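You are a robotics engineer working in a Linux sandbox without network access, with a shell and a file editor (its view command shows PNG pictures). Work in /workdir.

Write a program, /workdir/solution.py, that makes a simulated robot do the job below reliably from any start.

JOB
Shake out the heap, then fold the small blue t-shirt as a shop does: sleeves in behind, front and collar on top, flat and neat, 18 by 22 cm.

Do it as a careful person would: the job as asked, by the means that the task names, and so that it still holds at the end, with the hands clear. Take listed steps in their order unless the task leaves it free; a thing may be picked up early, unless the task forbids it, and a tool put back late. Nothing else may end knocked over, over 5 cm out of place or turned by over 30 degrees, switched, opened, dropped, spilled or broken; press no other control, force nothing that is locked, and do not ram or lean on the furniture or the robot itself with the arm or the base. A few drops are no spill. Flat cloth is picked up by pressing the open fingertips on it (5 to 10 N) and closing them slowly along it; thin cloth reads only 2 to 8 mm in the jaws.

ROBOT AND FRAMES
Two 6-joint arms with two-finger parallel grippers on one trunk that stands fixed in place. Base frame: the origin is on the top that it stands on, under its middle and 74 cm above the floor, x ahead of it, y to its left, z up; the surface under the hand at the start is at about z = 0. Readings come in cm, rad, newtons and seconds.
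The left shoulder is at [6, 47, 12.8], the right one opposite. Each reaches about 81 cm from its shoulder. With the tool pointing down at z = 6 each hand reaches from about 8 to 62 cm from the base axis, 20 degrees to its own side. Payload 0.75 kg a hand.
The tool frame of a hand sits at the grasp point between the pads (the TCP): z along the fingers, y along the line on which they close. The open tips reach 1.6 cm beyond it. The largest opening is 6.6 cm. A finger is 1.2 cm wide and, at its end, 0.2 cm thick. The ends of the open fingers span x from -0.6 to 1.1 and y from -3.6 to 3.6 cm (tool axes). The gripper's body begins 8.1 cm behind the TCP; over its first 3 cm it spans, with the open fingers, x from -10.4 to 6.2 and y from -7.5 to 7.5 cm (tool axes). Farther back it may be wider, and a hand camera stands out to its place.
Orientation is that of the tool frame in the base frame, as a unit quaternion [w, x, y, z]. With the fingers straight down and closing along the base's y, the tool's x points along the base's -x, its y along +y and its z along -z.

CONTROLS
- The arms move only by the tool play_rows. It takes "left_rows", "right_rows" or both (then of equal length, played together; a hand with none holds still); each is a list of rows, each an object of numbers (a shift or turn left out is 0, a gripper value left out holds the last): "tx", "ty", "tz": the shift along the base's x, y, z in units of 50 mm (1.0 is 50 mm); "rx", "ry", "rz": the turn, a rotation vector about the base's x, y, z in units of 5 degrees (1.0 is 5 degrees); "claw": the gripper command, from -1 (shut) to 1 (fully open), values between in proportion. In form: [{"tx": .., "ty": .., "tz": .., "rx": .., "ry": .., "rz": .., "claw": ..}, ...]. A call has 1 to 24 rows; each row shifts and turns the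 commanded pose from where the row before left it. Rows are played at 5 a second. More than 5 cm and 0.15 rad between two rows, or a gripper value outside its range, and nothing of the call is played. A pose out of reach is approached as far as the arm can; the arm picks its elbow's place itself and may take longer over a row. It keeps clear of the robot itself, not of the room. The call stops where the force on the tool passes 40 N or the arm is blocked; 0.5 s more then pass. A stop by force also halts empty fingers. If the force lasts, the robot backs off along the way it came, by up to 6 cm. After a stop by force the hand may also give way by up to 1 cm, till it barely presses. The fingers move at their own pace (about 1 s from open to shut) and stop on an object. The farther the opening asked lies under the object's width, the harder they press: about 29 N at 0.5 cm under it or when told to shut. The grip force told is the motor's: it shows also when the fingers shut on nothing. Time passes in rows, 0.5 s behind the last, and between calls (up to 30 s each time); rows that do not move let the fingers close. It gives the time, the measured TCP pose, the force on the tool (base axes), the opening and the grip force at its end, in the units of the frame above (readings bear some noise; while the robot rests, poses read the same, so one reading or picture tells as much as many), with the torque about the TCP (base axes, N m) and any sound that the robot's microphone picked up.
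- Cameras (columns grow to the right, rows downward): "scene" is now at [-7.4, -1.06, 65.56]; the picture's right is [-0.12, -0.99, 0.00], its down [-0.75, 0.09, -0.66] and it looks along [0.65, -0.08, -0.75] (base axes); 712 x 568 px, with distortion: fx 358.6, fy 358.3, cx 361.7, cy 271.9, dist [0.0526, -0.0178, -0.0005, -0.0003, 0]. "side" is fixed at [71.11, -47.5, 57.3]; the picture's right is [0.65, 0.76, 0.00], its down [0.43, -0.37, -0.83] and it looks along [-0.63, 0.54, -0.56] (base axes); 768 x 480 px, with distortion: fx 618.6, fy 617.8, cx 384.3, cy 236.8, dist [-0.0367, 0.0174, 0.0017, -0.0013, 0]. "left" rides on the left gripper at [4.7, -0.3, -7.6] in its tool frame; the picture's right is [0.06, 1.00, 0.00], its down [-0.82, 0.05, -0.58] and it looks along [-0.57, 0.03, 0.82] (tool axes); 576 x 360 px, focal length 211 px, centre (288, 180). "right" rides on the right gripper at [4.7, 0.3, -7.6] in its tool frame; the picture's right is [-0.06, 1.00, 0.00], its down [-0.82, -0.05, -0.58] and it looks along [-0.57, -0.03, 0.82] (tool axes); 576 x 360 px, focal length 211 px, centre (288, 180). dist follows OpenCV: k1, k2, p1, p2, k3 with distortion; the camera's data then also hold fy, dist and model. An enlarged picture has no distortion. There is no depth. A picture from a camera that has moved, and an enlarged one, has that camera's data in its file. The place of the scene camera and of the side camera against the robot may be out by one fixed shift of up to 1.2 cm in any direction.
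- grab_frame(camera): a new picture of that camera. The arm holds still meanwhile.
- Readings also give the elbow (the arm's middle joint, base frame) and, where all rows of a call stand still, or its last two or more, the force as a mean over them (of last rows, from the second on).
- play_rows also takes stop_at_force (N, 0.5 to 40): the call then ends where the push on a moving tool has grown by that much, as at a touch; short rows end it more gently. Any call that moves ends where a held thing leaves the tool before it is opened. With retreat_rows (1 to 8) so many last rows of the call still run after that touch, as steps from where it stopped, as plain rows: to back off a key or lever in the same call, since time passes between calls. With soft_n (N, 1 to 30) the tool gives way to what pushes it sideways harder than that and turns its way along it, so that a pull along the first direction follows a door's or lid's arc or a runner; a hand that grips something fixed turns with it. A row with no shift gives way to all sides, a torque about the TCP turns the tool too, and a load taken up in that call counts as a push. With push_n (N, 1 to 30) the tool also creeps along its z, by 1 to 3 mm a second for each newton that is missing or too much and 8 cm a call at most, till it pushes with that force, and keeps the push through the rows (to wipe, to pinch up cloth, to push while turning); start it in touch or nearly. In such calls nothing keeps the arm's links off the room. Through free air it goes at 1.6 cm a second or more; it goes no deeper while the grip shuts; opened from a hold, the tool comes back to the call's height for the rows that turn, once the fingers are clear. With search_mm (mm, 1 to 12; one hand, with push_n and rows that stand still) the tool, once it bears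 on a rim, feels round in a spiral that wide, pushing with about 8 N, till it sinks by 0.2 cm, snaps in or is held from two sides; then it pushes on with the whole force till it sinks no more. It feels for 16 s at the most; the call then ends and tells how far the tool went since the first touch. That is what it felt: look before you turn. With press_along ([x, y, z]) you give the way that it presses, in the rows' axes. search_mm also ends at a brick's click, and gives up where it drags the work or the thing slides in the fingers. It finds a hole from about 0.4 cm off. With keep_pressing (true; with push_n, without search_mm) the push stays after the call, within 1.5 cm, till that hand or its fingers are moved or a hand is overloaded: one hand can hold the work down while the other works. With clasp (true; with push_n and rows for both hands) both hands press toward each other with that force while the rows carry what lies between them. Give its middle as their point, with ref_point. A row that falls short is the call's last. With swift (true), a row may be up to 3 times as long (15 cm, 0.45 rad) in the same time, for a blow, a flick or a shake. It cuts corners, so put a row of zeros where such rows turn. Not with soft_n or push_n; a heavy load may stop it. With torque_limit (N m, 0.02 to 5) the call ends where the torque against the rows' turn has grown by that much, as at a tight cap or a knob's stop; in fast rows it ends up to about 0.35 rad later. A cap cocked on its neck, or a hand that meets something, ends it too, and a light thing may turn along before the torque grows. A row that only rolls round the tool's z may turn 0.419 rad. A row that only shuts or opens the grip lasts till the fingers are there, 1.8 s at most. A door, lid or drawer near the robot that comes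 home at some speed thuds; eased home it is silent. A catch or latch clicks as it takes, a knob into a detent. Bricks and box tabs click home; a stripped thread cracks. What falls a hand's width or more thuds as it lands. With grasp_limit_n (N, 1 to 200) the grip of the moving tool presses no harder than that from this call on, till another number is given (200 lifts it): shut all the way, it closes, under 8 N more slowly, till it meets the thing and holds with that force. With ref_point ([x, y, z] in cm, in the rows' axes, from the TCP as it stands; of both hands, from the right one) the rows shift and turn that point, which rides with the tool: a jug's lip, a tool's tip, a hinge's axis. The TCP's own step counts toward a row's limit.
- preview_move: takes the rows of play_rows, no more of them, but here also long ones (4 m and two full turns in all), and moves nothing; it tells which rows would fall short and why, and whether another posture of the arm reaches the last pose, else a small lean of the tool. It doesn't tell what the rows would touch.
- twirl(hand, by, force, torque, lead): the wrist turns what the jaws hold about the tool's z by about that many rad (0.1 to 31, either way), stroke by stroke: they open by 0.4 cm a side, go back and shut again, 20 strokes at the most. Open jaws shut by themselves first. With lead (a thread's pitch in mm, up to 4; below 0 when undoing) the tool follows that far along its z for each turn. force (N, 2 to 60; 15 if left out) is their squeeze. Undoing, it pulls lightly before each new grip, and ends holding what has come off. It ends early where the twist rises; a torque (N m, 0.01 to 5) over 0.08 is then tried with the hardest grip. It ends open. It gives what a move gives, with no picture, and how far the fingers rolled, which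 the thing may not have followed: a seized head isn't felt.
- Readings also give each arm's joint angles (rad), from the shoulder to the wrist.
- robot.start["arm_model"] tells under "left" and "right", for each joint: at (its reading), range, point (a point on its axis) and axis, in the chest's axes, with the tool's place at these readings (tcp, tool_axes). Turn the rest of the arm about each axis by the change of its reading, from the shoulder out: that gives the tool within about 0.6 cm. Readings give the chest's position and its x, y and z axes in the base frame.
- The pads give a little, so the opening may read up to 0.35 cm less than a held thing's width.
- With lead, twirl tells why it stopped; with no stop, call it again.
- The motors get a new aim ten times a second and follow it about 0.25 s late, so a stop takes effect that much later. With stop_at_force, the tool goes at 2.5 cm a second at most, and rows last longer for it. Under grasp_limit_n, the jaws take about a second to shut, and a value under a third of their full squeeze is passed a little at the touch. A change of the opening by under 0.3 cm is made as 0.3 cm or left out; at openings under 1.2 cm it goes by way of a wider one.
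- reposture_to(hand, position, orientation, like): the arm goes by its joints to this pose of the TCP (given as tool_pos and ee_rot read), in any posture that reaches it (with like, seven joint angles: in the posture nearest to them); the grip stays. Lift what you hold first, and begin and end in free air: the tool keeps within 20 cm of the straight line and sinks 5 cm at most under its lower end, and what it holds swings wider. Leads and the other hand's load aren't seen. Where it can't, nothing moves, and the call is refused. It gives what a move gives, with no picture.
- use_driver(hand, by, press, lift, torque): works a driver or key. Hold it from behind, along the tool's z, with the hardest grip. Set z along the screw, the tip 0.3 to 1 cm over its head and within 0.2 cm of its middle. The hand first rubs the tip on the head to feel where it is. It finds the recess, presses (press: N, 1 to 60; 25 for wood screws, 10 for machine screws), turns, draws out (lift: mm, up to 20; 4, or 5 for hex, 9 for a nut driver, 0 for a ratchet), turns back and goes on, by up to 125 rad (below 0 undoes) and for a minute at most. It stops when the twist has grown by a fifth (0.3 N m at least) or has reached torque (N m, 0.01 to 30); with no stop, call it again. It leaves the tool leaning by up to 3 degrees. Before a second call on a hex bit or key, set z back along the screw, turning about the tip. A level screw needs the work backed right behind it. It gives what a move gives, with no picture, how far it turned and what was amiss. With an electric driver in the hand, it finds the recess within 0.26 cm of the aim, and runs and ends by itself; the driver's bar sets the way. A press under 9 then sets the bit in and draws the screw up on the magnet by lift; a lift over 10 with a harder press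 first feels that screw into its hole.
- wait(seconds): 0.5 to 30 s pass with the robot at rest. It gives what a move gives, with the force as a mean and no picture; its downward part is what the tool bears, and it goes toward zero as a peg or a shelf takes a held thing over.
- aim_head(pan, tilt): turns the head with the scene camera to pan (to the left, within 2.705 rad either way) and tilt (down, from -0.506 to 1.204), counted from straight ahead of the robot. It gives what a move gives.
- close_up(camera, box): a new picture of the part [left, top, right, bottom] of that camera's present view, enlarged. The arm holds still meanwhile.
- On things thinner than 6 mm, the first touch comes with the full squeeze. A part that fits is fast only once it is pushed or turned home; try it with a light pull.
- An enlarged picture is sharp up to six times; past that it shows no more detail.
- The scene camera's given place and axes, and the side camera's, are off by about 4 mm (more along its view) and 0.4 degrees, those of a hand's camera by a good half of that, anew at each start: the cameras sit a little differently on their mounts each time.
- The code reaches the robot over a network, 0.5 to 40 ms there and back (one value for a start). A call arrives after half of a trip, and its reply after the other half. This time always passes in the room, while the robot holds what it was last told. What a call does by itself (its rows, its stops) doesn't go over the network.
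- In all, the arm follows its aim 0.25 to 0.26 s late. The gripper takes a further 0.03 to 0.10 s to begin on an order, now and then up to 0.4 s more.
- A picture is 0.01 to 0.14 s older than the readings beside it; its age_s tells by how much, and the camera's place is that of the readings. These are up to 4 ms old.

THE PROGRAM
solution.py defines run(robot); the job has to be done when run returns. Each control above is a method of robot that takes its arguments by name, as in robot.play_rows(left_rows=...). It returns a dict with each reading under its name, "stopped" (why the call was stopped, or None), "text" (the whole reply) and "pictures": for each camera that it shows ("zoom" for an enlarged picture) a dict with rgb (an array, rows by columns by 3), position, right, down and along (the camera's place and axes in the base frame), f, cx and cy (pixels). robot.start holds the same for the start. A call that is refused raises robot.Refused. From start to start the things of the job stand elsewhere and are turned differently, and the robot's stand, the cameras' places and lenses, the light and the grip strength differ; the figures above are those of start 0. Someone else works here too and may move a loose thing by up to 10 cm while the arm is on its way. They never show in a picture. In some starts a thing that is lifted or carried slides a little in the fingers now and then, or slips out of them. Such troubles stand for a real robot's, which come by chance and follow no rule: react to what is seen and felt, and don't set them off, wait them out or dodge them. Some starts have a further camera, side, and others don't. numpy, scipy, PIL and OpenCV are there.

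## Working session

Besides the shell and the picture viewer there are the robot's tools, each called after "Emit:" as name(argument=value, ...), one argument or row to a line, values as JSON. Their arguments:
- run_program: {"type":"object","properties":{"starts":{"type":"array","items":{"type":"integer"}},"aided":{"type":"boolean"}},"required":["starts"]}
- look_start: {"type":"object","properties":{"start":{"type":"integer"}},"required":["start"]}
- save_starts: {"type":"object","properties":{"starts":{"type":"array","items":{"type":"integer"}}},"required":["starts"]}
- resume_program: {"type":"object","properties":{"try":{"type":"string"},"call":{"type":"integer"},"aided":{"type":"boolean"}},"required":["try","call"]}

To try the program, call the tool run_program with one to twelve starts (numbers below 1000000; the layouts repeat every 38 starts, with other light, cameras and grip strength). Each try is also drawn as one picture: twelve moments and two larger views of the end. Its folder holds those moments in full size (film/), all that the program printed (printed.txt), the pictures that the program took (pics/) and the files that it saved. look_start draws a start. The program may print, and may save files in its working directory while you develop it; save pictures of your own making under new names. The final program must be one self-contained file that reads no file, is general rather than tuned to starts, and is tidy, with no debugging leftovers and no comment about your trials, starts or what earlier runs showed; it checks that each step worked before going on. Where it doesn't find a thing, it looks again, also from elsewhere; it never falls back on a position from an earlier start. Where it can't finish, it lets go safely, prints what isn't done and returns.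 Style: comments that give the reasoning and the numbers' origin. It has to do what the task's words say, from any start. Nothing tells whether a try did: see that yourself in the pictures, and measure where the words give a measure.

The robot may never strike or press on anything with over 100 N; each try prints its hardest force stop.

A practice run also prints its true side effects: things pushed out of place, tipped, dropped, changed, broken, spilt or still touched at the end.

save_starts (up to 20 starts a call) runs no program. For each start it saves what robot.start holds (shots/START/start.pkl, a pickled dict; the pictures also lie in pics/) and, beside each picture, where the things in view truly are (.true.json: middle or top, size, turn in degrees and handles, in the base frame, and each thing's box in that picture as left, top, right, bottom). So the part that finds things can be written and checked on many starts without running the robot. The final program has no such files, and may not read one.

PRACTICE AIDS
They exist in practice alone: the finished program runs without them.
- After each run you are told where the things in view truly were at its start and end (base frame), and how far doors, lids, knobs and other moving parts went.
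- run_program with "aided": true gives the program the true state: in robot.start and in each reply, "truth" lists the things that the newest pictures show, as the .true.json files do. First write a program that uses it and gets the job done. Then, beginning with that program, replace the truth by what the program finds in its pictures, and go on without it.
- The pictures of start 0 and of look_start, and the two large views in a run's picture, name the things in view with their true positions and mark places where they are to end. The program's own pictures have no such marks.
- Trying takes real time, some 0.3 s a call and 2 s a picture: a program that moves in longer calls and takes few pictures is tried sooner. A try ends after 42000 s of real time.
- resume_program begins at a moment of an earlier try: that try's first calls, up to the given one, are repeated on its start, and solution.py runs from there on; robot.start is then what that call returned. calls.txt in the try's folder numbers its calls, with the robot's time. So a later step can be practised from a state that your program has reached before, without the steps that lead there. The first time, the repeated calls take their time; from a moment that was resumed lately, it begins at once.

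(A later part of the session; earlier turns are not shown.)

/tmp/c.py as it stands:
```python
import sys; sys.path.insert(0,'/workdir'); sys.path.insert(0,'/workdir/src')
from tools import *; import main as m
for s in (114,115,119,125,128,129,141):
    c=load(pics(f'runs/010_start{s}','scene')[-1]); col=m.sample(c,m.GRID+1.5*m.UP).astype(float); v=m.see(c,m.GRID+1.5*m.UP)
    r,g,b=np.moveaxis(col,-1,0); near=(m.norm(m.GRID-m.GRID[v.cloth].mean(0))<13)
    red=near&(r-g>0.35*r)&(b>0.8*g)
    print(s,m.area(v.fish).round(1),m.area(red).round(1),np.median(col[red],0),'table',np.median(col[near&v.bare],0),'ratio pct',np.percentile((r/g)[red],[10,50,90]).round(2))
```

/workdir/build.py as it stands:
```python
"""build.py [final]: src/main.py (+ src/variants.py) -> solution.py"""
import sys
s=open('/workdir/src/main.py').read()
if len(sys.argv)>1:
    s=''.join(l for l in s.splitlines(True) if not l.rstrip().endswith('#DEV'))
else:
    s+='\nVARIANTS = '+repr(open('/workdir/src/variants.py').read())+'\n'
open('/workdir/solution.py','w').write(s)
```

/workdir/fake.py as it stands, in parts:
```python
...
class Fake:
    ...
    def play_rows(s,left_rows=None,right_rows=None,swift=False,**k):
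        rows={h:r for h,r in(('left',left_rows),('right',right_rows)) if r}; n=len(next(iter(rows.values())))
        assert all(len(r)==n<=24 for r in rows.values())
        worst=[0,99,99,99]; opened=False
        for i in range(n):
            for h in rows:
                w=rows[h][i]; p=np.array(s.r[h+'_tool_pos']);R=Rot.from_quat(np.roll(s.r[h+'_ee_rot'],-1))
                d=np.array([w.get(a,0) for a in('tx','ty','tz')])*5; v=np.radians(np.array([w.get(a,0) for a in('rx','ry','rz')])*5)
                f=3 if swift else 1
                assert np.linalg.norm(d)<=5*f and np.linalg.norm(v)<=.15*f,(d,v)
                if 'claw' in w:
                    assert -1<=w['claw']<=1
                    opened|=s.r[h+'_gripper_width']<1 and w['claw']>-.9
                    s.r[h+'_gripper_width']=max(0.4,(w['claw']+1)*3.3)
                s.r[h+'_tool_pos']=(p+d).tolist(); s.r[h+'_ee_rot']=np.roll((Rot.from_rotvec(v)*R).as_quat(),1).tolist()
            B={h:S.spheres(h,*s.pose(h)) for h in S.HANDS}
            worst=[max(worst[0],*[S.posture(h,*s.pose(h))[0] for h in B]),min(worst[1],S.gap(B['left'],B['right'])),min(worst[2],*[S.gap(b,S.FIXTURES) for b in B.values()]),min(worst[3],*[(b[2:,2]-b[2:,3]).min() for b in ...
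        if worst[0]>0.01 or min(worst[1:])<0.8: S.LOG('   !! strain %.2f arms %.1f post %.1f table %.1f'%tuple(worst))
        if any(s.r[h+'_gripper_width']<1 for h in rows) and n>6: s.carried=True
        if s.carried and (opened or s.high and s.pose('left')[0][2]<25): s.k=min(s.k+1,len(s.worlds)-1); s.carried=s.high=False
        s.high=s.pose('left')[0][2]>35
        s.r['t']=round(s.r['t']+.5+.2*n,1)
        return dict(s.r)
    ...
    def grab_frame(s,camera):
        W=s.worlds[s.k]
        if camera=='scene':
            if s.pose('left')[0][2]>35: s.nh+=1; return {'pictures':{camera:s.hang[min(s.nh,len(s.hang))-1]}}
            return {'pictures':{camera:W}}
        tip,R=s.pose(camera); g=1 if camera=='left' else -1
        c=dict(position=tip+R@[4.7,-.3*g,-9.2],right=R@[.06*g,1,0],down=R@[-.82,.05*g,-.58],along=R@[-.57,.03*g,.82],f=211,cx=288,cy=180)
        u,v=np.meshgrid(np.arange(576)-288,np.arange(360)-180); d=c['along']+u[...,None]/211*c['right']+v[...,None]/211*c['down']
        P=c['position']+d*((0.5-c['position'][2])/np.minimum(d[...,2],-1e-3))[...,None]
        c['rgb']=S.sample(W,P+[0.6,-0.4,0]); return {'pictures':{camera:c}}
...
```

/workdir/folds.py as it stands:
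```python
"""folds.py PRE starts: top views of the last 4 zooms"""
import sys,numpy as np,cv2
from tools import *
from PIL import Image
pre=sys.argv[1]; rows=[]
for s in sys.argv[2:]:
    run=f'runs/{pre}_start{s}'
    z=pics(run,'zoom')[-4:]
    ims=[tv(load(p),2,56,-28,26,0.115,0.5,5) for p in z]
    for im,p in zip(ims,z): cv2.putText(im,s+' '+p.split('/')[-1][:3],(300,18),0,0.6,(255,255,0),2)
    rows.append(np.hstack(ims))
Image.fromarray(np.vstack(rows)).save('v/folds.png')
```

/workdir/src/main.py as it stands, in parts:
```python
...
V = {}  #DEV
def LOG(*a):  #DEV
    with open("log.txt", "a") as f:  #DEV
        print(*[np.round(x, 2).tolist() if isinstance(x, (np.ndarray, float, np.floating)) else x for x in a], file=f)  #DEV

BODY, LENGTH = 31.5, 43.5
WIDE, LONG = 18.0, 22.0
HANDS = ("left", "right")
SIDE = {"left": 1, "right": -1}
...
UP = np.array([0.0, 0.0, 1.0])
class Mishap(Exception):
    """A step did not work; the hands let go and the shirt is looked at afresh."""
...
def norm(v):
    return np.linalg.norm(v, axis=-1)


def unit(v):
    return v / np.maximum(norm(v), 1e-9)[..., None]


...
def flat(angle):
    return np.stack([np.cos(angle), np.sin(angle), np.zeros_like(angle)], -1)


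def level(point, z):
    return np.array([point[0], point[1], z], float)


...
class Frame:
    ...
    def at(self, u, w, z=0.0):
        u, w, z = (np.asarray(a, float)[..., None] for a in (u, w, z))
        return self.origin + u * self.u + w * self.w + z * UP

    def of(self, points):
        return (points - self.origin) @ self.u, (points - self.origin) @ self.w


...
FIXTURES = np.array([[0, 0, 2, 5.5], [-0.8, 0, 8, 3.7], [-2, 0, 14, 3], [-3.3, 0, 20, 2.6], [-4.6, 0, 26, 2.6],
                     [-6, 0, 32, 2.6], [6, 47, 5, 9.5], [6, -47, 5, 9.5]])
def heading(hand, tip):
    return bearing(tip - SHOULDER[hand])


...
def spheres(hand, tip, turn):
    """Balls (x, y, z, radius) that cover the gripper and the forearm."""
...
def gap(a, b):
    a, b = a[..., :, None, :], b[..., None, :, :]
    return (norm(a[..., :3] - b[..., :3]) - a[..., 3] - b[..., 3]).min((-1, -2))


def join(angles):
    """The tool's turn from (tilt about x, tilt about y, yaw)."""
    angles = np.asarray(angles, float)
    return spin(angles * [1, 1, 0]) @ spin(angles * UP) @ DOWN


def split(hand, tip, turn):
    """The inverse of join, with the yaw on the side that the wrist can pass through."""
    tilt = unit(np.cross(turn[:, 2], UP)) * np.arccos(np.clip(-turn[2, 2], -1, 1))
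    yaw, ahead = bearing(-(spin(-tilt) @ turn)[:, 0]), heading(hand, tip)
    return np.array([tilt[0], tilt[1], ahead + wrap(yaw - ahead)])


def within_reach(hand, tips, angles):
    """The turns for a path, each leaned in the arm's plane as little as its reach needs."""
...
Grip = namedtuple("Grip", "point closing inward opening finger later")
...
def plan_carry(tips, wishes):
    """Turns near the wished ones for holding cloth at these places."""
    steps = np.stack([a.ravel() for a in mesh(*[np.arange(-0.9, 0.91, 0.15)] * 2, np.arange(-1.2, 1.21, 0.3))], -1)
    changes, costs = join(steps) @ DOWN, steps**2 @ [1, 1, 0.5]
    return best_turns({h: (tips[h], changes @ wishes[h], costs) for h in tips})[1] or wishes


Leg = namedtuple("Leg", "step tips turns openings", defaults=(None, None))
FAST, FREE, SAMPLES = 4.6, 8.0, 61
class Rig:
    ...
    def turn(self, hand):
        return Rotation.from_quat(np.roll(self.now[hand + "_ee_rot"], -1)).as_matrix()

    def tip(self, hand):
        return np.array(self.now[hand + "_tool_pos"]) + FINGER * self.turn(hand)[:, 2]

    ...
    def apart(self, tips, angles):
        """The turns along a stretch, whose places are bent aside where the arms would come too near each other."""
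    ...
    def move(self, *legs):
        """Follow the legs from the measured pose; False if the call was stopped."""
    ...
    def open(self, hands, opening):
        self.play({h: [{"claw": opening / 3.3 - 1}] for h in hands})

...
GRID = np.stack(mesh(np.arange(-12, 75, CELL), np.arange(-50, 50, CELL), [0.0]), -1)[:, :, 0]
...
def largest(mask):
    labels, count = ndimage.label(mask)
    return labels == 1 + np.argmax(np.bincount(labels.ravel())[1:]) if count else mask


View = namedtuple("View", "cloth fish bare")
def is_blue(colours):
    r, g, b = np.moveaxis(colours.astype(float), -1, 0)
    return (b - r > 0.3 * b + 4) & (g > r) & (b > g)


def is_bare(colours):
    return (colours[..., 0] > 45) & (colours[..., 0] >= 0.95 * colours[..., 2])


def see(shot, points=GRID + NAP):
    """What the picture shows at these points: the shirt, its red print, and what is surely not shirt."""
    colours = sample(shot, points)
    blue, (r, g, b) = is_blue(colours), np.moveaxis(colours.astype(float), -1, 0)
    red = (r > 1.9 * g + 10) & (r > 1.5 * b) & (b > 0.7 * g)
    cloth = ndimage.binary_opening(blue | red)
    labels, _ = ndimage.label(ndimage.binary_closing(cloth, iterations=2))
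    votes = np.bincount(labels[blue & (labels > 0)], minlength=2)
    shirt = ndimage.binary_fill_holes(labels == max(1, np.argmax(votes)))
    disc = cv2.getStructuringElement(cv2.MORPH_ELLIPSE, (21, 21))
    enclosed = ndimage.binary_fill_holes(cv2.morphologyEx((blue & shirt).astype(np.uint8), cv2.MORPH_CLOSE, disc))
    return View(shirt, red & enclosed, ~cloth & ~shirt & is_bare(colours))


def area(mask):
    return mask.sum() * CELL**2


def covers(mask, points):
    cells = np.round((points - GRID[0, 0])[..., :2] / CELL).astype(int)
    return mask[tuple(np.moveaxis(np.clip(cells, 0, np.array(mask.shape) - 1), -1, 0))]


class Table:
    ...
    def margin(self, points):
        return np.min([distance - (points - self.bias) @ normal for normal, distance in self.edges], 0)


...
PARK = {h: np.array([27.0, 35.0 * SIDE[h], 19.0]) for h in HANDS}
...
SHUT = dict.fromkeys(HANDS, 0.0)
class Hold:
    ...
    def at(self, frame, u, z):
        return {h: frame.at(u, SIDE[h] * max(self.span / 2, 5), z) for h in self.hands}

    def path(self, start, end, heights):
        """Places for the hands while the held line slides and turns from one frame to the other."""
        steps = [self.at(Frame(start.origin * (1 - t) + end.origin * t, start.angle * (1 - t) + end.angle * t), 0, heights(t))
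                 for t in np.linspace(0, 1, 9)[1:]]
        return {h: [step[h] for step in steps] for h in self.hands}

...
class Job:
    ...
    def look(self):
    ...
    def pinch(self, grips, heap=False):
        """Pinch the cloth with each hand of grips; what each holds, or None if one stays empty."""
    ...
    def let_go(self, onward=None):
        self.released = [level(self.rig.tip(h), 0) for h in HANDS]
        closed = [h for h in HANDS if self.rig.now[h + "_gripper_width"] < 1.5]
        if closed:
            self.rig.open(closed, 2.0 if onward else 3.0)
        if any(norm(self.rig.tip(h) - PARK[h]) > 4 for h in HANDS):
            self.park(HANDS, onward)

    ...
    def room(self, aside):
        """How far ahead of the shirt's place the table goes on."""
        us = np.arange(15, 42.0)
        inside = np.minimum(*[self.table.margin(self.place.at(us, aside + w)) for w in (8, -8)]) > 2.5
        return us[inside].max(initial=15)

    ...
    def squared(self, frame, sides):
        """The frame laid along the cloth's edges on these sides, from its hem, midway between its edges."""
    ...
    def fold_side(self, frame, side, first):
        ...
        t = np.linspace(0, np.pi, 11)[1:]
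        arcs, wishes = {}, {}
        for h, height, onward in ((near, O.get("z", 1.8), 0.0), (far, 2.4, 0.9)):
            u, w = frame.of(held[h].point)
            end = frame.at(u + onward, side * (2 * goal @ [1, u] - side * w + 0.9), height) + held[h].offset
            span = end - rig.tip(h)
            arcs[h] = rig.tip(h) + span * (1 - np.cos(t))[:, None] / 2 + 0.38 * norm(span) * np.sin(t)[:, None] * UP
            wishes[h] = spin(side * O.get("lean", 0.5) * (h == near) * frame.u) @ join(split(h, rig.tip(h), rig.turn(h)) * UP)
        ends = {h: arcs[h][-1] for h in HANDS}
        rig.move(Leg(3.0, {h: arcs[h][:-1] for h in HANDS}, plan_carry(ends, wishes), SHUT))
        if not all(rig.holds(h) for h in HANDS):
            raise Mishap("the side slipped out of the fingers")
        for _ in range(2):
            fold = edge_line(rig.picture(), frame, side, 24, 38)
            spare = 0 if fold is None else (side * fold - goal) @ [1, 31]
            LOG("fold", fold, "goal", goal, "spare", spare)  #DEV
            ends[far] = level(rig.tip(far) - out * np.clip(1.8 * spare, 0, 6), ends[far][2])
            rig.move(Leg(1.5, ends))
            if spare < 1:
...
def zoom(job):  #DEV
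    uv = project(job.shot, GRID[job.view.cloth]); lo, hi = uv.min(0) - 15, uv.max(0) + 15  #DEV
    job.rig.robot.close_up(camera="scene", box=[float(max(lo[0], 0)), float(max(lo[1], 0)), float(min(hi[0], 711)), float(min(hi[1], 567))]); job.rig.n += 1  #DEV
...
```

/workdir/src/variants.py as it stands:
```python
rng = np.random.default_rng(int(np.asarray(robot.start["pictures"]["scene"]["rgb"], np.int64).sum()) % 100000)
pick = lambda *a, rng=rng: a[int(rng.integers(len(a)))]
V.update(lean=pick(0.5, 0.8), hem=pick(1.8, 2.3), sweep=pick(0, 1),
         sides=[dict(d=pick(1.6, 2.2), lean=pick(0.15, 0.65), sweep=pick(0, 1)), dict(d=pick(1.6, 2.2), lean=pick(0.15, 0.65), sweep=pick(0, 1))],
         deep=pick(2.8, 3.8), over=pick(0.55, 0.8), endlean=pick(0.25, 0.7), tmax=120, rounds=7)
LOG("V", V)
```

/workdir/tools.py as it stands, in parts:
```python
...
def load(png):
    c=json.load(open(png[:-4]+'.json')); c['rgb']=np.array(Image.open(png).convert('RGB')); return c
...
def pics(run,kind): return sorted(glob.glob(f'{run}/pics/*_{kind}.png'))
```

```bash
cd /workdir && cat > /tmp/ed.py <<'E'
class Ed:
    def __init__(s,f='/workdir/src/main.py'): s.f=f; s.s=open(f).read()
    def rep(s,a,b,n=1):
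        assert s.s.count(a)>=1,a
        s.s=s.s.replace(a,b) if n==0 else s.s.replace(a,b,n)
    def between(s,a,b,new):
        i=s.s.index(a); j=s.s.index(b,i); s.s=s.s[:i]+new+s.s[j:]
    def save(s): open(s.f,'w').write(s.s)
E
cp /tmp/ed.py /workdir/ed.py; python3 - <<'E'
from ed import Ed
e=Ed()
e.between("    blue, (r, g, b) = is_blue","def area",'''    blue = ndimage.binary_opening(is_blue(colours))
    shirt = largest(ndimage.binary_closing(blue, iterations=2))
    hull = np.zeros(shirt.shape, np.uint8)
    if shirt.any():
        cv2.fillConvexPoly(hull, cv2.convexHull(cv2.findNonZero(shirt.astype(np.uint8))), 1)
    r, g, b = np.moveaxis(colours.astype(float), -1, 0)
    fish = ndimage.binary_opening((r > 1.7 * g + 10) & (r > 1.5 * b) & (b > 0.8 * g)) & (hull > 0)
    shirt = ndimage.binary_fill_holes(largest(shirt | ndimage.binary_closing(shirt | fish, iterations=2)))
    return View(shirt, fish & shirt, ~shirt & is_bare(colours))


''')
e.rep('''        ends = {h: arcs[h][-1] for h in HANDS}
        rig.move(Leg(3.0, {h: arcs[h][:-1] for h in HANDS}, plan_carry(ends, wishes), SHUT))
''','''        ends = {h: arcs[h][-1] for h in HANDS}
        rig.move(Leg(3.0, {h: arcs[h] + 0.8 * UP for h in HANDS}, plan_carry(ends, wishes), SHUT))
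''')
e.save()
E
python3 /tmp/c.py 2>/dev/null | cut -c1-20; sed -i "s/        W=s.worlds\[s.k\]/        W=s.worlds[s.k]\n        if camera=='side': return {}/; s/S.LOG('   !! strain %.2f arms %.1f post %.1f table %.1f'%tuple(worst))/S.LOG('   !! strain %.2f arms %.1f post %.1f table %.1f'%tuple(worst),'t',s.r['t'])/" fake.py; python3 build.py; P=runs/010_start119/pics; python3 fake.py $P/087_scene.png $P/106_scene.png $P/121_scene.png $P/138_scene.png $P/153_scene.png -- $P/101_scene.png; grep -B6 -A3 '!!' /tmp/log.txt | cut -c1-200; grep 'hang\|RESULT' /tmp/log.txt
```

```text
114 25.7 31.0 [179. 
115 23.7 29.7 [229. 
119 33.8 40.0 [183. 
125 32.4 39.0 [186. 
128 27.8 34.0 [181. 
129 23.7 31.4 [230.5
141 33.6 41.0 [166. 
  [17] t=15.0 rows=14 stop=None L [12.9, 11.2, 1.3] F[0.2, 0.4, 0.0] w0.4 g0.2 R [14.4, -17.7, 1.3] F[0.1, -0.1, 0.5] w0.4 g0.0
  [18] pic scene 
  [19] pic left 
  [20] pic right 
  [21] t=15.7 rows=1 stop=None L [12.9, 11.2, 1.3] F[0.2, 0.4, 0.0] w2.0 g0.2 R [14.4, -17.7, 1.3] F[0.1, -0.1, 0.5] w2.0 g0.0
  to [27.0, 35.0, 19.0] [27.0, -35.0, 19.0]
   !! strain 0.00 arms 6.6 post -0.9 table 4.3 t 15.7
  [22] t=18.4 rows=11 stop=None L [27.0, 35.0, 19.0] F[0.2, 0.4, 0.0] w2.0 g0.2 R [27.0, -35.0, 19.0] F[0.1, -0.1, 0.5] w2.0 g0.0
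place [11.69, -3.39, 0.0] 3.0 6.78 bias [-0.3, 0.4, 0.0]
  [23] pic scene 
hang span 28.45 sag 2.6 length 44.4 aside -3.1 fish 38.24
RESULT 20.81 20.21 fill 0.94 fish 34.12 post 7.6
```

```bash
cd /workdir && python3 - <<'E'
from ed import Ed
e=Ed()
e.between("    def apart(self","    def move(self",'''    def apart(self, tips, angles):
        """The turns along a stretch, whose places are bent aside where an arm would come too near the other or the post."""
        inner = np.minimum(6 - abs(np.linspace(-6, 6, SAMPLES)), 1)

        def shove(room):
            lack = np.maximum(np.minimum(3.0, min(room[0], room[-1]) + 2 * inner) - room, 0)
            return (ndimage.gaussian_filter1d(ndimage.maximum_filter1d(lack, 15), 3) * inner)[:, None]

        for tries in range(4, -1, -1):
            turns = {h: within_reach(h, tips[h], angles[h]) for h in tips}
            poses = {h: (tips[h], turns[h]) if h in tips else (self.tip(h), self.turn(h)) for h in HANDS}
            balls = {h: spheres(h, *poses[h]) for h in HANDS}
            away = shove(gap(balls["left"], balls["right"])) * unit((poses["left"][0] - poses["right"][0]) * [1, 1, 0])
            bends = {h: SIDE[h] * away / len(tips) + shove(gap(balls[h], FIXTURES)) * flat(0.0) for h in tips}
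            if not tries or max(abs(bend).max() for bend in bends.values()) < 0.2:
                return turns
            tips.update({h: tips[h] + bends[h] for h in tips})

''')
e.between("        for _ in range(2):\n            first = [Leg(1.5","    def look(self)",'''        for _ in range(2):
            first, back = {}, {}
            for h in hands:
                for share in (1, 0.5, 0):
                    first[h] = rig.tip(h) + share * (onward or {}).get(h, 0)
                    back[h] = first[h] - 4 * rig.turn(h)[:, 2] * [share, share, 1]
                    if gap(spheres(h, back[h], rig.turn(h)), FIXTURES) > 1.2:
                        break
            if rig.move(*[Leg(1.5, first)] * bool(onward), Leg(2.0, back), Leg(FAST, {h: level(back[h], max(back[h][2], 10)) for h in hands}),
                        Leg(FREE, {h: PARK[h] for h in hands}, {h: join(heading(h, PARK[h]) * UP) for h in hands})):
                break
            onward = None

''')
e.save()
E
python3 build.py; P=runs/010_start119/pics; time python3 fake.py $P/087_scene.png $P/106_scene.png $P/121_scene.png $P/138_scene.png $P/153_scene.png -- $P/101_scene.png; grep -B3 -A1 '!!\|Trace' /tmp/log.txt | cut -c1-200; grep 'hang\|RESULT' /tmp/log.txt
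python3 fake.py $P/004_scene.png $P/027_scene.png $P/059_scene.png $P/106_scene.png  -- $P/101_scene.png; grep -v '^  [\[t]' /tmp/log.txt | cut -c1-160 | head -50
```

```text
hang span 28.45 sag 2.6 length 44.4 aside -3.1 fish 38.24
RESULT 20.81 20.21 fill 0.94 fish 34.12 post 7.6
V {'lean': 0.5, 'hem': 2.3, 'sweep': 1, 'sides': [{'d': 2.2, 'lean': 0.65, 'sweep': 1}, {'d': 1.6, 'lean': 0.15, 'sweep': 0}], 'deep': 2.8, 'over': 0.8, 'endlea
place [11.69, -3.39, 0.0] 3.0 7.51 bias [0.0, 0.0, 0.0]
table [(0.0, 85.0), (-45.5, 54.5), (44.0, 45.6)]
look area 296.4 fish 0.0
spread? [18.3, 3.53, 0.0] -5.26 width 15.92 length 21.19 low 0.52 high 0.01 sleeves [9.25, 9.05]
== tips
pinch {'left': [18.2, -3.1], 'right': [37.6, 2.3]} cost 0.19
tip left [18.2, -3.08, 0.0] -> [15.6, -2.8, 0.0] 0.18
tip right [37.61, 2.3, 0.0] -> [39.2, 3.6, 0.0] 0.17
hang span 20.52 sag 7.0 length 48.4 aside 0.2 fish 56.28
hang span 26.58 sag 7.0 length 48.4 aside 0.2 fish 56.56
hang span 31.58 sag 7.0 length 48.4 aside 0.2 fish 56.56
look area 820.96 fish 10.92
== hem
pinch {'right': [37.3, -20.3], 'left': [45.9, 4.2]} cost 0.07
realign right [37.28, -20.29, 0.0] [-0.4, 0.4, 0.0] 0.94
realign left [45.88, 4.25, 0.0] [-0.4, 0.2, 0.0] 0.94
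hang span 25.81 sag 2.6 length 44.4 aside -3.1 fish 38.24
place [11.75, -4.39, 0.0] 3.0 7.67 bias [-0.4, 0.3, 0.0]
look area 896.76 fish 0.0
spread? [14.01, -6.06, 0.0] -7.5 width 32.37 length 28.67 low 0.94 high 0.49 sleeves [22.54, 19.26]
== hem
pinch {'right': [39.6, -23.9], 'left': [43.5, 2.9]} cost 0.06
realign right [39.63, -23.93, 0.0] [0.0, -0.2, 0.0] 0.94
realign left [43.48, 2.89, 0.0] [0.0, 0.0, 0.0] 0.94
hang span 27.3 sag 2.8 length 45.0 aside -1.9 fish 39.64
place [11.75, -4.39, 0.0] 3.0 7.71 bias [-0.4, 0.25, 0.0]
look area 1489.28 fish 0.0
spread? [9.07, -3.56, 0.0] 2.42 width 32.0 length 43.83 low 1.0 high 1.0 sleeves [25.19, 24.31]
== fold
pinch {'right': [10.1, 12.0], 'left': [40.1, 21.9]} cost 0.28
realign right [10.09, 12.03, 0.0] [-0.2, 0.2, 0.0] 0.94
realign left [40.14, 21.93, 0.0] [0.0, 0.4, 0.0] 0.94
fold [17.93, 0.17] goal [8.3, 0.03] spare 14.06
fold [18.95, 0.12] goal [8.3, 0.03] spare 13.49
place [11.69, -3.39, 0.0] 3.0 7.62 bias [-0.4, 0.35, 0.0]
look area 1489.04 fish 0.0
side done: width 32.08 length 43.68 lines [15.41, 0.08] [-14.63, -0.17]
pinch {'left': [12.1, -19.3], 'right': [43.7, -25.9]} cost 1.04
realign left [12.07, -19.27, 0.0] [-0.4, -0.2, 0.0] 0.94
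realign right [43.67, -25.88, 0.0] [0.0, 0.0, 0.0] 0.94
fold None goal [1.2, -0.03] spare 0
place [11.75, -4.39, 0.0] 3.0 7.64 bias [-0.4, 0.33, 0.0]
look area 1489.56 fish 0.0
side done: width 32.04 length 43.9 lines [15.29, 0.08] [-14.66, -0.17]
pinch {'left': [43.3, 17.8], 'right': [44.9, -21.6]} cost 0.16
realign left [43.25, 17.77, 0.0] [0.0, 0.2, 0.0] 0.94
realign right [44.95, -21.64, 0.0] [0.0, 0.0, 0.0] 0.94
across: length 43.8 line 33.05 travel 28.29 pull 4.08 hem [9.09, -3.51, 0.0]
place [11.75, -4.39, 0.0] 3.0 7.63 bias [-0.4, 0.34, 0.0]
real	0m4.494s
user	0m4.523s
sys	0m0.248s
```

```bash
cd /workdir && python3 - <<'E'
from ed import Ed
e=Ed()
e.rep('''        body = covers(mask, frame.at(us, ws))
''','''        body = covers(mask, frame.at(us, ws)) | (self.table.margin(frame.at(us, ws)) < 1)
''')
e.rep("length > 33):","length > min(33, self.depth(frame) - 2)):")
e.rep("return frame, there and high > 0.95 and length > LENGTH - 3.5 and","whole = length > min(LENGTH - 3.5, self.depth(frame) - 1)\n        return frame, there and whole and high > 0.95 and")
e.rep('''    def spread(self, mask):''','''    def depth(self, frame):
        """How far from the hem the folded sides are borne by the table."""
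        us = np.arange(10, 60, 0.2)
        return us[np.minimum(*[self.table.margin(frame.at(us, w)) for w in (8, -8)]) > 0].max(initial=10)

    def spread(self, mask):''')
e.rep("self.table.margin(GRID) > 0.3)","self.table.margin(GRID) > 0.8)")
e.rep('''    def fold_across(self, frame):
        """Carry the shoulders over onto the hem, which turns the front and the collar up."""
        rig, mask = self.rig, self.view.cloth
        frame, width, length = self.squared(frame, {1: 36, -1: 36})
        grips = {}
''','''    def haul_in(self, frame, width, travel):
        """Draw shoulders that hang over the table's edge onto the table; the slack lies in a pleat."""
        rig, u = self.rig, self.depth(frame) - 3.2
        grips = {h: Grip(frame.at(u, SIDE[h] * (width / 2 - 1.3)), frame.angle, -SIDE[h] * frame.w, 3.8, np.zeros(3), 0.0) for h in HANDS}
        if not self.pinch(grips):
            raise Mishap("the sides were not caught")
        rig.move(Leg(3.0, {h: arch(rig.tip(h), rig.tip(h) - travel * frame.u + 2.5 * UP, 0.2) for h in HANDS}, None, SHUT))
        self.let_go()
        self.look()
        zoom(self)  #DEV

    def fold_across(self, frame):
        """Carry the shoulders over onto the hem, which turns the front and the collar up."""
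        rig = self.rig
        frame, width, length = self.squared(frame, {1: 36, -1: 36})
        slack, overhang = 0, LENGTH - 2.5 - self.depth(frame)
        if overhang > 0.5:
            self.haul_in(frame, width, overhang + 4)
            length = frame.of(GRID[self.view.cloth])[0].max()
            slack = LENGTH - 0.5 - length
        mask, grips = self.view.cloth, {}
''')
e.between("        pull = np.clip(13.0","        LOG(\"across",'''        pull = slack + np.clip(13.0 - frame.origin @ frame.u, 0, 6)
        line = np.mean([frame.of(held[h].point)[0] for h in HANDS])
        travel = 2 * (LONG + 2.9 - (length - line))
        starts, arcs = {}, {}
        for h in HANDS:
            u, w = frame.of(held[h].point)
            starts[h] = rig.tip(h) + pull * frame.u + (1.5 + 0.15 * slack) * UP
            end = frame.at(u - travel + pull, w + 0.6 * SIDE[h], V.get("drop", 2.0)) + held[h].offset
            arcs[h] = arch(starts[h], end, V.get("over", 0.7) / 2)
''')
e.rep('''            span = end - rig.tip(h)
            arcs[h] = rig.tip(h) + span * (1 - np.cos(t))[:, None] / 2 + 0.38 * norm(span) * np.sin(t)[:, None] * UP
''','''            arcs[h] = arch(rig.tip(h), end, 0.38)
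''')
e.rep('''        t = np.linspace(0, np.pi, 11)[1:]
        arcs, wishes''','''        arcs, wishes''')
e.rep('''class Frame:''','''def arch(start, end, rise):
    """Places along half an ellipse whose height is that share of its length."""
    t = np.linspace(0, np.pi, 13)[1:, None]
    return start + (end - start) * (1 - np.cos(t)) / 2 + rise * norm(end - start) * np.sin(t) * UP


class Frame:''')
e.rep("Leg(2.0, starts, None, SHUT)","Leg(3.0, starts, None, SHUT)")
e.save()
E
python3 build.py; P=runs/010_start119/pics; python3 fake.py $P/087_scene.png $P/106_scene.png $P/121_scene.png $P/138_scene.png $P/153_scene.png -- $P/101_scene.png; grep -B3 -A1 '!!\|Trace' /tmp/log.txt | cut -c1-200; grep 'hang\|RESULT\|across' /tmp/log.txt
cat > /tmp/d.py <<'E'
import sys,glob,re,ast; sys.path.insert(0,'/workdir'); sys.path.insert(0,'/workdir/src')
from tools import *; import main as m
for run in sorted(glob.glob('runs/010_start*')):
    f=[p for p in pics(run,'scene') if not p.endswith('000_scene.png')]; n=-1; out=[]
    for l in open(run+'/log.txt'):
        if ' pic scene' in l: n+=1
        if l.startswith('table'): ang=float(l.split()[-2]); w=m.flat(np.radians(ang+90))
        if l.startswith('  to'): T=np.array([ast.literal_eval(x) for x in re.findall(r'\[.*?\]',l)])
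        if l.startswith('hang'):
            mid=T.mean(0); drops,ws=np.arange(-2,mid[2]+2,.2),np.arange(-30,30,.2)
            v=m.see(load(f[n]),mid+ws[:,None]*w-drops[:,None,None]*m.UP); rows=np.flatnonzero(v.cloth.any(1))
            out.append(f"{float(l.split()[-1]):.0f}/{m.area(v.fish):.0f}"+('' if abs(drops[rows[-1]]-float(l.split()[6]))<1 else '*'))
    print(run[-3:],*out)
E
python3 /tmp/d.py
```

```text
hang span 28.45 sag 2.6 length 44.4 aside -3.1 fish 38.24
across: length 41.99 line 37.59 travel 41.01 pull 4.99 hem [8.01, -2.25, 0.0]
RESULT 20.81 20.21 fill 0.94 fish 34.12 post 7.6
114 0/0 38/39 0/1 36/39 0/3 36/38
115 0/2 38/40 0/3 0/5 38/39
119 0/0* 0/1 46/47 44/47 0/1 21/23 0/1 35/37
120 11/11* 21/20 21/20 0/1 0/0 0/0 0/1* 36/36 37/35 38/32 0/1 0/0
121 28/28 0/0 0/0 0/0 0/29 0/0 0/0 34/32 39/39 0/0
122 19/20 0/0 0/0 0/0 0/11 0/11 0/18 0/0 0/0 34/35 38/40 39/41
123 7/8 9/10 9/10 16/17 0/0 21/21 0/0 15/21
125 0/0 0/0 33/36 0/5 29/32
127 35/36 1/1 0/0 0/0 0/1 27/30 0/1 0/0 0/1 0/0
128 27/28 0/0 0/0 0/3 0/0* 22/24 26/27 29/30 0/0 34/36
129 0/0 0/0 0/0 38/41 37/42 0/0 0/0 15/19 0/3 35/36
141 0/0 22/25 0/0 38/40
```

```bash
cd /workdir && cat >> /tmp/d.py <<'E'
E
sed -e 's|            out.append(f"{float.*|            if m.area(v.fish)>4.5 and float(l.split()[-1])<1: c=m.sample(load(f[n]),mid+ws[:,None]*w-drops[:,None,None]*m.UP); c2=c.copy(); c2[v.fish]=(0,255,0); IM.append(cv2.resize(np.vstack([c,c2]),(300,520)))|; s|^for run in|IM=[]\nfor run in|; s|    print(run.*||' /tmp/d.py > /tmp/e.py; echo "Image.fromarray(np.hstack(IM)).save('v/g.png')" >> /tmp/e.py; python3 /tmp/e.py
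```

```text
(no output)
```

View /workdir/v/g.png

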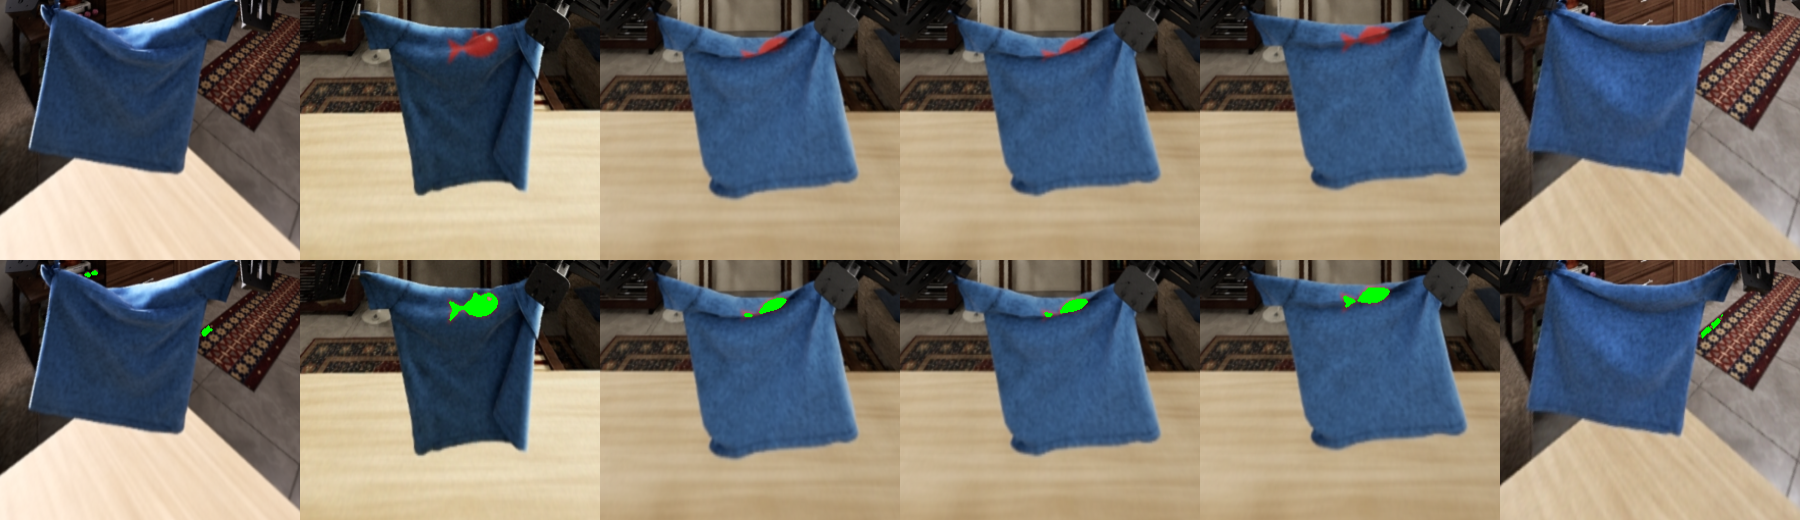

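```bash
cd /workdir && python3 - <<'E'
from ed import Ed
e=Ed()
e.rep('''    fish = ndimage.binary_opening((r > 1.7 * g + 10) & (r > 1.5 * b) & (b > 0.8 * g)) & (hull > 0)
''','''    bright = r > 0.7 * b[shirt].sum() / max(shirt.sum(), 1)
    fish = ndimage.binary_opening((r > 1.7 * g + 10) & (r > 1.5 * b) & (b > 0.8 * g) & bright) & (hull > 0)
''')
e.save()
E
python3 /tmp/d.py | head -4; python3 /tmp/c.py 2>/dev/null | cut -c1-9 | tr '\n' ' '; python3 build.py; P=runs/010_start119/pics; python3 fake.py $P/004_scene.png $P/087_scene.png $P/106_scene.png $P/121_scene.png $P/138_scene.png $P/153_scene.png -- $P/101_scene.png; grep -A8 '!!\|Trace' /tmp/log.txt | cut -c1-200; grep 'RESULT' /tmp/log.txt
```

```text
114 0/0 38/39 0/1 36/37 0/0 36/38
115 0/0 38/39 0/0 0/0 38/39
119 0/0* 0/0 46/45 44/45 0/0 21/23 0/0 35/36
120 11/10* 21/19 21/18 0/0 0/0 0/0 0/0* 36/31 37/33 38/31 0/0 0/0
114 25.7  115 23.7  119 33.7  125 32.4  128 27.8  129 23.7  141 33.6  RESULT 20.81 20.21 fill 0.94 fish 34.12 post 7.6
```

Emit:
run_program(
  starts=[154,186,156,175,159,161,164,168,171,176,180,188],
  aided=true,
)

```text
start 154: the program ran to its end; ended at 182 s after 169 calls; force stops 0; side effects: none; picture: runs/011_start154/film.png
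truly, at the start (base frame, cm): small blue t-shirt middle [18.6, -25.0, 2.8], its own corners (two of the hem, then the upper outer ends) [[24.2, -28.5, 0.2], [23.9, -19.3, 0.2], [21.8, -15.8, 0.1], [20.5, -34.1, 0.1]], the middle of its top edge [9.6, -20.2, 0.2], 20% lying open
truly, at the end (base frame, cm): small blue t-shirt middle [19.4, -1.6, 1.4], its own corners (two of the hem, then the upper outer ends) [[13.5, -3.7, 1.1], [14.7, -0.6, 1.0], [17.7, 11.3, 0.1], [14.2, -12.2, 0.8]], the middle of its top edge [7.3, -2.9, 0.2], 32% lying open

start 186: the program ran to its end; ended at 144 s after 131 calls; force stops 0; side effects: none; picture: runs/011_start186/film.png
truly, at the start (base frame, cm): small blue t-shirt middle [24.5, -19.6, 2.8], its own corners (two of the hem, then the upper outer ends) [[30.1, -23.1, 0.2], [29.8, -13.9, 0.2], [27.7, -10.4, 0.1], [26.4, -28.7, 0.1]], the middle of its top edge [15.6, -14.8, 0.2], 20% lying open
truly, at the end (base frame, cm): small blue t-shirt middle [19.5, -3.0, 1.4], its own corners (two of the hem, then the upper outer ends) [[12.8, -4.6, 1.4], [13.3, -1.9, 1.0], [15.9, -6.5, 1.4], [15.4, -10.9, 0.3]], the middle of its top edge [8.2, -1.9, 0.2], 28% lying open

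start 156: the program ran to its end; ended at 134 s after 120 calls; force stops 0; side effects: none; picture: runs/011_start156/film.png
truly, at the start (base frame, cm): small blue t-shirt middle [24.9, -25.3, 2.8], its own corners (two of the hem, then the upper outer ends) [[31.4, -25.4, 0.2], [26.5, -17.7, 0.2], [22.9, -15.8, 0.1], [31.2, -32.2, 0.1]], the middle of its top edge [14.7, -25.8, 0.2], 20% lying open
truly, at the end (base frame, cm): small blue t-shirt middle [21.6, -0.8, 1.4], its own corners (two of the hem, then the upper outer ends) [[14.3, -3.6, 1.1], [14.7, 0.1, 1.2], [19.9, 7.3, 1.8], [25.7, -6.5, 1.4]], the middle of its top edge [10.0, -2.2, 0.2], 28% lying open
truly, parts that move: green gift box left front ear turns from 90 (shut) to 0 (open) degrees: -0 at the start, -0 to -0 on the way, -0 at the end; green gift box front wall turns from 90 (shut) to 0 (open) degrees: 0 at the start, 0 to 0 on the way, 0 at the end; green gift box right front ear turns from 90 (shut) to 0 (open) degrees: -0 at the start, -0 to -0 on the way, -0 at the end

start 175: the program ran to its end; ended at 143 s after 131 calls; force stops 0; side effects: none; picture: runs/011_start175/film.png
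truly, at the start (base frame, cm): small blue t-shirt middle [22.0, -28.5, 2.8], its own corners (two of the hem, then the upper outer ends) [[27.6, -31.7, 0.2], [27.0, -22.6, 0.2], [24.8, -19.2, 0.1], [24.2, -37.5, 0.1]], the middle of its top edge [12.8, -24.0, 0.2], 20% lying open
truly, at the end (base frame, cm): small blue t-shirt middle [20.6, -0.3, 1.6], its own corners (two of the hem, then the upper outer ends) [[13.4, -3.5, 1.5], [15.0, -0.9, 1.5], [18.9, -0.5, 2.2], [21.5, -8.0, 0.7]], the middle of its top edge [8.9, -0.7, 0.2], 29% lying open

start 159: the program ran to its end; ended at 127 s after 90 calls; force stops 0; side effects: none; picture: runs/011_start159/film.png
truly, at the start (base frame, cm): small blue t-shirt middle [18.8, 14.6, 2.8], its own corners (two of the hem, then the upper outer ends) [[12.3, 14.9, 0.2], [17.0, 7.1, 0.2], [20.6, 5.1, 0.1], [12.7, 21.7, 0.1]], the middle of its top edge [29.0, 14.8, 0.2], 20% lying open
truly, at the end (base frame, cm): small blue t-shirt middle [20.2, -0.2, 0.6], its own corners (two of the hem, then the upper outer ends) [[39.7, -16.8, 0.2], [41.2, 14.5, 1.1], [13.4, 24.2, 1.3], [13.7, -23.6, 1.1]], the middle of its top edge [18.7, -0.6, 0.6], 73% lying open

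start 161: the program ran to its end; ended at 132 s after 112 calls; force stops 0; side effects: none; picture: runs/011_start161/film.png
truly, at the start (base frame, cm): small blue t-shirt middle [20.5, -20.3, 2.8], its own corners (two of the hem, then the upper outer ends) [[24.6, -25.4, 0.2], [27.3, -16.6, 0.2], [26.5, -12.7, 0.1], [19.3, -29.5, 0.1]], the middle of its top edge [13.6, -12.8, 0.2], 21% lying open
truly, at the end (base frame, cm): small blue t-shirt middle [22.8, 2.5, 1.6], its own corners (two of the hem, then the upper outer ends) [[15.1, -1.3, 0.6], [16.6, 8.9, 1.4], [22.0, 5.3, 1.7], [25.3, -0.3, 0.7]], the middle of its top edge [11.6, 1.4, 0.2], 27% lying open

start 164: the program ran to its end; ended at 157 s after 128 calls; force stops 0; side effects: none; picture: runs/011_start164/film.png
truly, at the start (base frame, cm): small blue t-shirt middle [32.7, 2.5, 2.8], its own corners (two of the hem, then the upper outer ends) [[38.3, 5.9, 0.2], [29.9, 9.7, 0.2], [25.9, 9.3, 0.1], [41.8, 0.2, 0.1]], the middle of its top edge [24.5, -3.5, 0.2], 20% lying open
truly, at the end (base frame, cm): small blue t-shirt middle [33.6, -1.8, 0.3], its own corners (two of the hem, then the upper outer ends) [[11.5, -18.0, 1.2], [11.0, 13.3, 0.7], [43.4, 22.7, -0.4], [44.6, -25.7, 0.8]], the middle of its top edge [53.3, -1.2, 0.2], 100% lying open

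start 168: the program ran to its end; ended at 126 s after 112 calls; force stops 0; side effects: none; picture: runs/011_start168/film.png
truly, at the start (base frame, cm): small blue t-shirt middle [36.7, -12.2, 2.8], its own corners (two of the hem, then the upper outer ends) [[43.2, -11.5, 0.2], [37.3, -4.5, 0.2], [33.5, -3.1, 0.1], [43.8, -18.2, 0.1]], the middle of its top edge [26.7, -14.0, 0.2], 21% lying open
truly, at the end (base frame, cm): small blue t-shirt middle [19.8, -4.0, 1.5], its own corners (two of the hem, then the upper outer ends) [[15.3, -7.8, 0.9], [14.2, -3.6, 1.2], [16.2, -3.9, 0.5], [18.8, -7.4, 1.2]], the middle of its top edge [8.1, -3.5, 0.2], 28% lying open

start 171: the program ran to its end; ended at 125 s after 98 calls; force stops 0; side effects: none; picture: runs/011_start171/film.png
truly, at the start (base frame, cm): small blue t-shirt middle [47.9, -9.7, 2.8], its own corners (two of the hem, then the upper outer ends) [[54.1, -7.6, 0.2], [46.8, -2.0, 0.2], [42.7, -1.5, 0.1], [56.1, -14.0, 0.1]], the middle of its top edge [38.5, -13.6, 0.2], 20% lying open
truly, at the end (base frame, cm): small blue t-shirt middle [18.9, -7.0, 0.6], its own corners (two of the hem, then the upper outer ends) [[34.9, 5.5, 0.2], [13.1, 19.8, 1.3], [33.0, -5.6, 0.5], [27.3, -27.3, 0.7]], the middle of its top edge [15.3, -24.8, 0.6], 60% lying open

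start 176: the program ran to its end; ended at 95 s after 92 calls; force stops 0; side effects: none; picture: runs/011_start176/film.png
truly, at the start (base frame, cm): small blue t-shirt middle [39.3, -11.7, 2.8], its own corners (two of the hem, then the upper outer ends) [[44.7, -7.9, 0.2], [36.1, -4.6, 0.2], [32.1, -5.2, 0.1], [48.4, -13.5, 0.1]], the middle of its top edge [31.4, -18.1, 0.2], 21% lying open
truly, at the end (base frame, cm): small blue t-shirt middle [21.6, -5.6, 1.7], its own corners (two of the hem, then the upper outer ends) [[15.7, -9.3, 1.1], [14.6, -3.8, 1.4], [23.4, -2.9, 1.7], [19.8, -6.8, 0.6]], the middle of its top edge [9.8, -6.4, 0.2], 28% lying open

start 180: the program ran to its end; ended at 133 s after 103 calls; force stops 0; side effects: none; picture: runs/011_start180/film.png
truly, at the start (base frame, cm): small blue t-shirt middle [37.0, -2.1, 2.8], its own corners (two of the hem, then the upper outer ends) [[40.9, 3.2, 0.2], [31.7, 3.7, 0.2], [28.1, 1.8, 0.1], [46.2, -1.0, 0.1]], the middle of its top edge [31.4, -10.6, 0.2], 21% lying open
truly, at the end (base frame, cm): small blue t-shirt middle [15.2, -5.5, 1.8], its own corners (two of the hem, then the upper outer ends) [[21.9, -5.7, 2.0], [10.7, 16.4, 1.2], [29.3, 5.4, 0.6], [11.7, -21.9, 2.0]], the middle of its top edge [13.1, -4.8, 1.2], 33% lying open

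start 188: the program ran to its end; ended at 167 s after 142 calls; force stops 0; side effects: none; picture: runs/011_start188/film.png
truly, at the start (base frame, cm): small blue t-shirt middle [38.1, -14.6, 2.8], its own corners (two of the hem, then the upper outer ends) [[43.9, -11.7, 0.2], [35.9, -7.2, 0.2], [31.8, -7.2, 0.1], [46.9, -17.8, 0.1]], the middle of its top edge [29.3, -19.9, 0.2], 20% lying open
truly, at the end (base frame, cm): small blue t-shirt middle [20.4, -2.2, 1.5], its own corners (two of the hem, then the upper outer ends) [[15.8, -4.6, 0.3], [13.7, -0.8, 1.2], [24.3, 8.3, 0.1], [10.8, -6.6, 0.1]], the middle of its top edge [7.6, -0.8, 0.2], 33% lying open
```

```bash
cd /workdir; cat > res.py <<'E'
import sys,glob,re,ast,numpy as np
for run in sorted(glob.glob(f'runs/{sys.argv[1]}_start*')):
    L=open(run+'/log.txt').read().split('\n')
    print('==',run.split('start')[1],L[0][2:].replace("'","").replace(': ','=')[:-20])
    tr=None
    for l in L:
        if ' pic scene [' in l: tr=ast.literal_eval([x for x in [l[l.index('[{'):]]][0]); tr=[t for t in tr if 'shirt' in t['name']]; tr=tr[0] if tr else None
        if l.startswith(('MISHAP','EMPTY','SLIP','TURN','Trace','across')): print('   ',l[:110])
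        if l.startswith('     |') and 'stops so far' not in l: print('   ',l[5:150])
        if l.startswith('RESULT'):
            if tr: c=np.array(tr['corners'])[:,:2]; e=np.linalg.norm(c-np.roll(c,1,0),axis=1).round(1); print('   ',l,'| true',e.tolist(),'top',tr['top_z'])
            else: print('   ',l)
E
python3 res.py 011; python3 folds.py 011 161 168 176 188
```

```text
== 154 {lean=0.8, hem=1.8, sweep=0, sides=[{d=2.2, lean=0.15, sweep=0}, {d=2.2, lean=0.15, sweep=0}], deep=2.8, over=0.8, endlean=0.25,
    across: length 26.16 line 19.92 travel 37.32 pull 19.41 hem [10.57, -1.07, 0.0]
    RESULT 22.22 23.6 fill 0.86 fish 24.2 post 6.65 | true [18.5, 20.9, 20.9, 20.9] top 4.5
== 156 {lean=0.8, hem=1.8, sweep=0, sides=[{d=2.2, lean=0.15, sweep=1}, {d=2.2, lean=0.15, sweep=1}], deep=3.8, over=0.55, endlean=0.25,
    across: length 36.88 line 30.76 travel 37.55 pull 8.82 hem [10.48, -2.12, 0.0]
    RESULT 18.09 22.77 fill 0.94 fish 28.44 post 7.53 | true [17.5, 22.2, 16.5, 20.0] top 3.9
== 159 {lean=0.8, hem=1.8, sweep=1, sides=[{d=1.6, lean=0.15, sweep=0}, {d=1.6, lean=0.65, sweep=0}], deep=2.8, over=0.8, endlean=0.25,
== 161 {lean=0.5, hem=1.8, sweep=0, sides=[{d=1.6, lean=0.65, sweep=0}, {d=1.6, lean=0.65, sweep=0}], deep=3.8, over=0.55, endlean=0.7,
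    across: length 44.22 line 37.94 travel 37.23 pull 1.73 hem [11.18, 2.39, 0.0]
    RESULT 17.8 22.01 fill 0.97 fish 29.52 post 10.83 | true [17.8, 20.7, 16.0, 20.5] top 4.0
== 164 {lean=0.8, hem=1.8, sweep=0, sides=[{d=1.6, lean=0.15, sweep=0}, {d=1.6, lean=0.65, sweep=1}], deep=2.8, over=0.8, endlean=0.25,
    EMPTY ['right']
    EMPTY ['right']
    EMPTY ['right']
    MISHAP the side was not caught
== 168 {lean=0.5, hem=1.8, sweep=0, sides=[{d=2.2, lean=0.15, sweep=0}, {d=2.2, lean=0.65, sweep=1}], deep=2.8, over=0.55, endlean=0.7,
    across: length 42.88 line 38.15 travel 40.33 pull 2.62 hem [10.59, -4.09, 0.0]
    RESULT 18.05 22.77 fill 0.96 fish 25.28 post 7.0 | true [20.3, 18.6, 20.4, 17.6] top 4.1
== 171 {lean=0.5, hem=2.3, sweep=0, sides=[{d=1.6, lean=0.65, sweep=1}, {d=1.6, lean=0.65, sweep=0}], deep=2.8, over=0.8, endlean=0.7,
== 175 {lean=0.5, hem=1.8, sweep=1, sides=[{d=2.2, lean=0.15, sweep=1}, {d=1.6, lean=0.15, sweep=0}], deep=2.8, over=0.8, endlean=0.25,
    EMPTY ['left']
    across: length 39.87 line 34.51 travel 39.08 pull 7.13 hem [9.02, -1.12, 0.0]
    RESULT 19.18 22.71 fill 0.96 fish 31.16 post 8.14 | true [17.8, 21.4, 18.4, 19.6] top 4.6
== 176 {lean=0.5, hem=2.3, sweep=0, sides=[{d=1.6, lean=0.15, sweep=1}, {d=2.2, lean=0.15, sweep=1}], deep=2.8, over=0.55, endlean=0.7,
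    | left hand out of reach, approached as far as the arm can: row 9 (row 9: the arm would meet the robot's body; short by 0.6 cm and 0.0 rad)
    | the left forearm leant on something, up to 6 N
    across: length 43.33 line 38.22 travel 39.59 pull 2.43 hem [10.76, -4.97, 0.0]
    RESULT 18.36 22.6 fill 0.97 fish 30.96 post 7.69 | true [20.5, 16.8, 20.9, 18.6] top 4.3
== 180 {lean=0.8, hem=1.8, sweep=1, sides=[{d=2.2, lean=0.15, sweep=0}, {d=2.2, lean=0.65, sweep=0}], deep=3.8, over=0.8, endlean=0.25,
== 186 {lean=0.5, hem=1.8, sweep=0, sides=[{d=1.6, lean=0.15, sweep=0}, {d=1.6, lean=0.15, sweep=0}], deep=3.8, over=0.55, endlean=0.7,
    across: length 32.92 line 26.07 travel 36.11 pull 12.95 hem [10.2, -1.29, 0.0]
    RESULT 20.07 22.03 fill 0.91 fish 23.32 post 8.2 | true [20.8, 18.3, 18.6, 18.6] top 4.5
== 188 {lean=0.8, hem=2.3, sweep=1, sides=[{d=1.6, lean=0.65, sweep=1}, {d=2.2, lean=0.65, sweep=0}], deep=2.8, over=0.8, endlean=0.7,
    across: length 43.12 line 37.93 travel 39.43 pull 1.76 hem [11.19, -2.81, 0.0]
    RESULT 21.41 23.4 fill 0.92 fish 21.32 post 7.44 | true [20.8, 18.5, 20.5, 19.0] top 4.7
```

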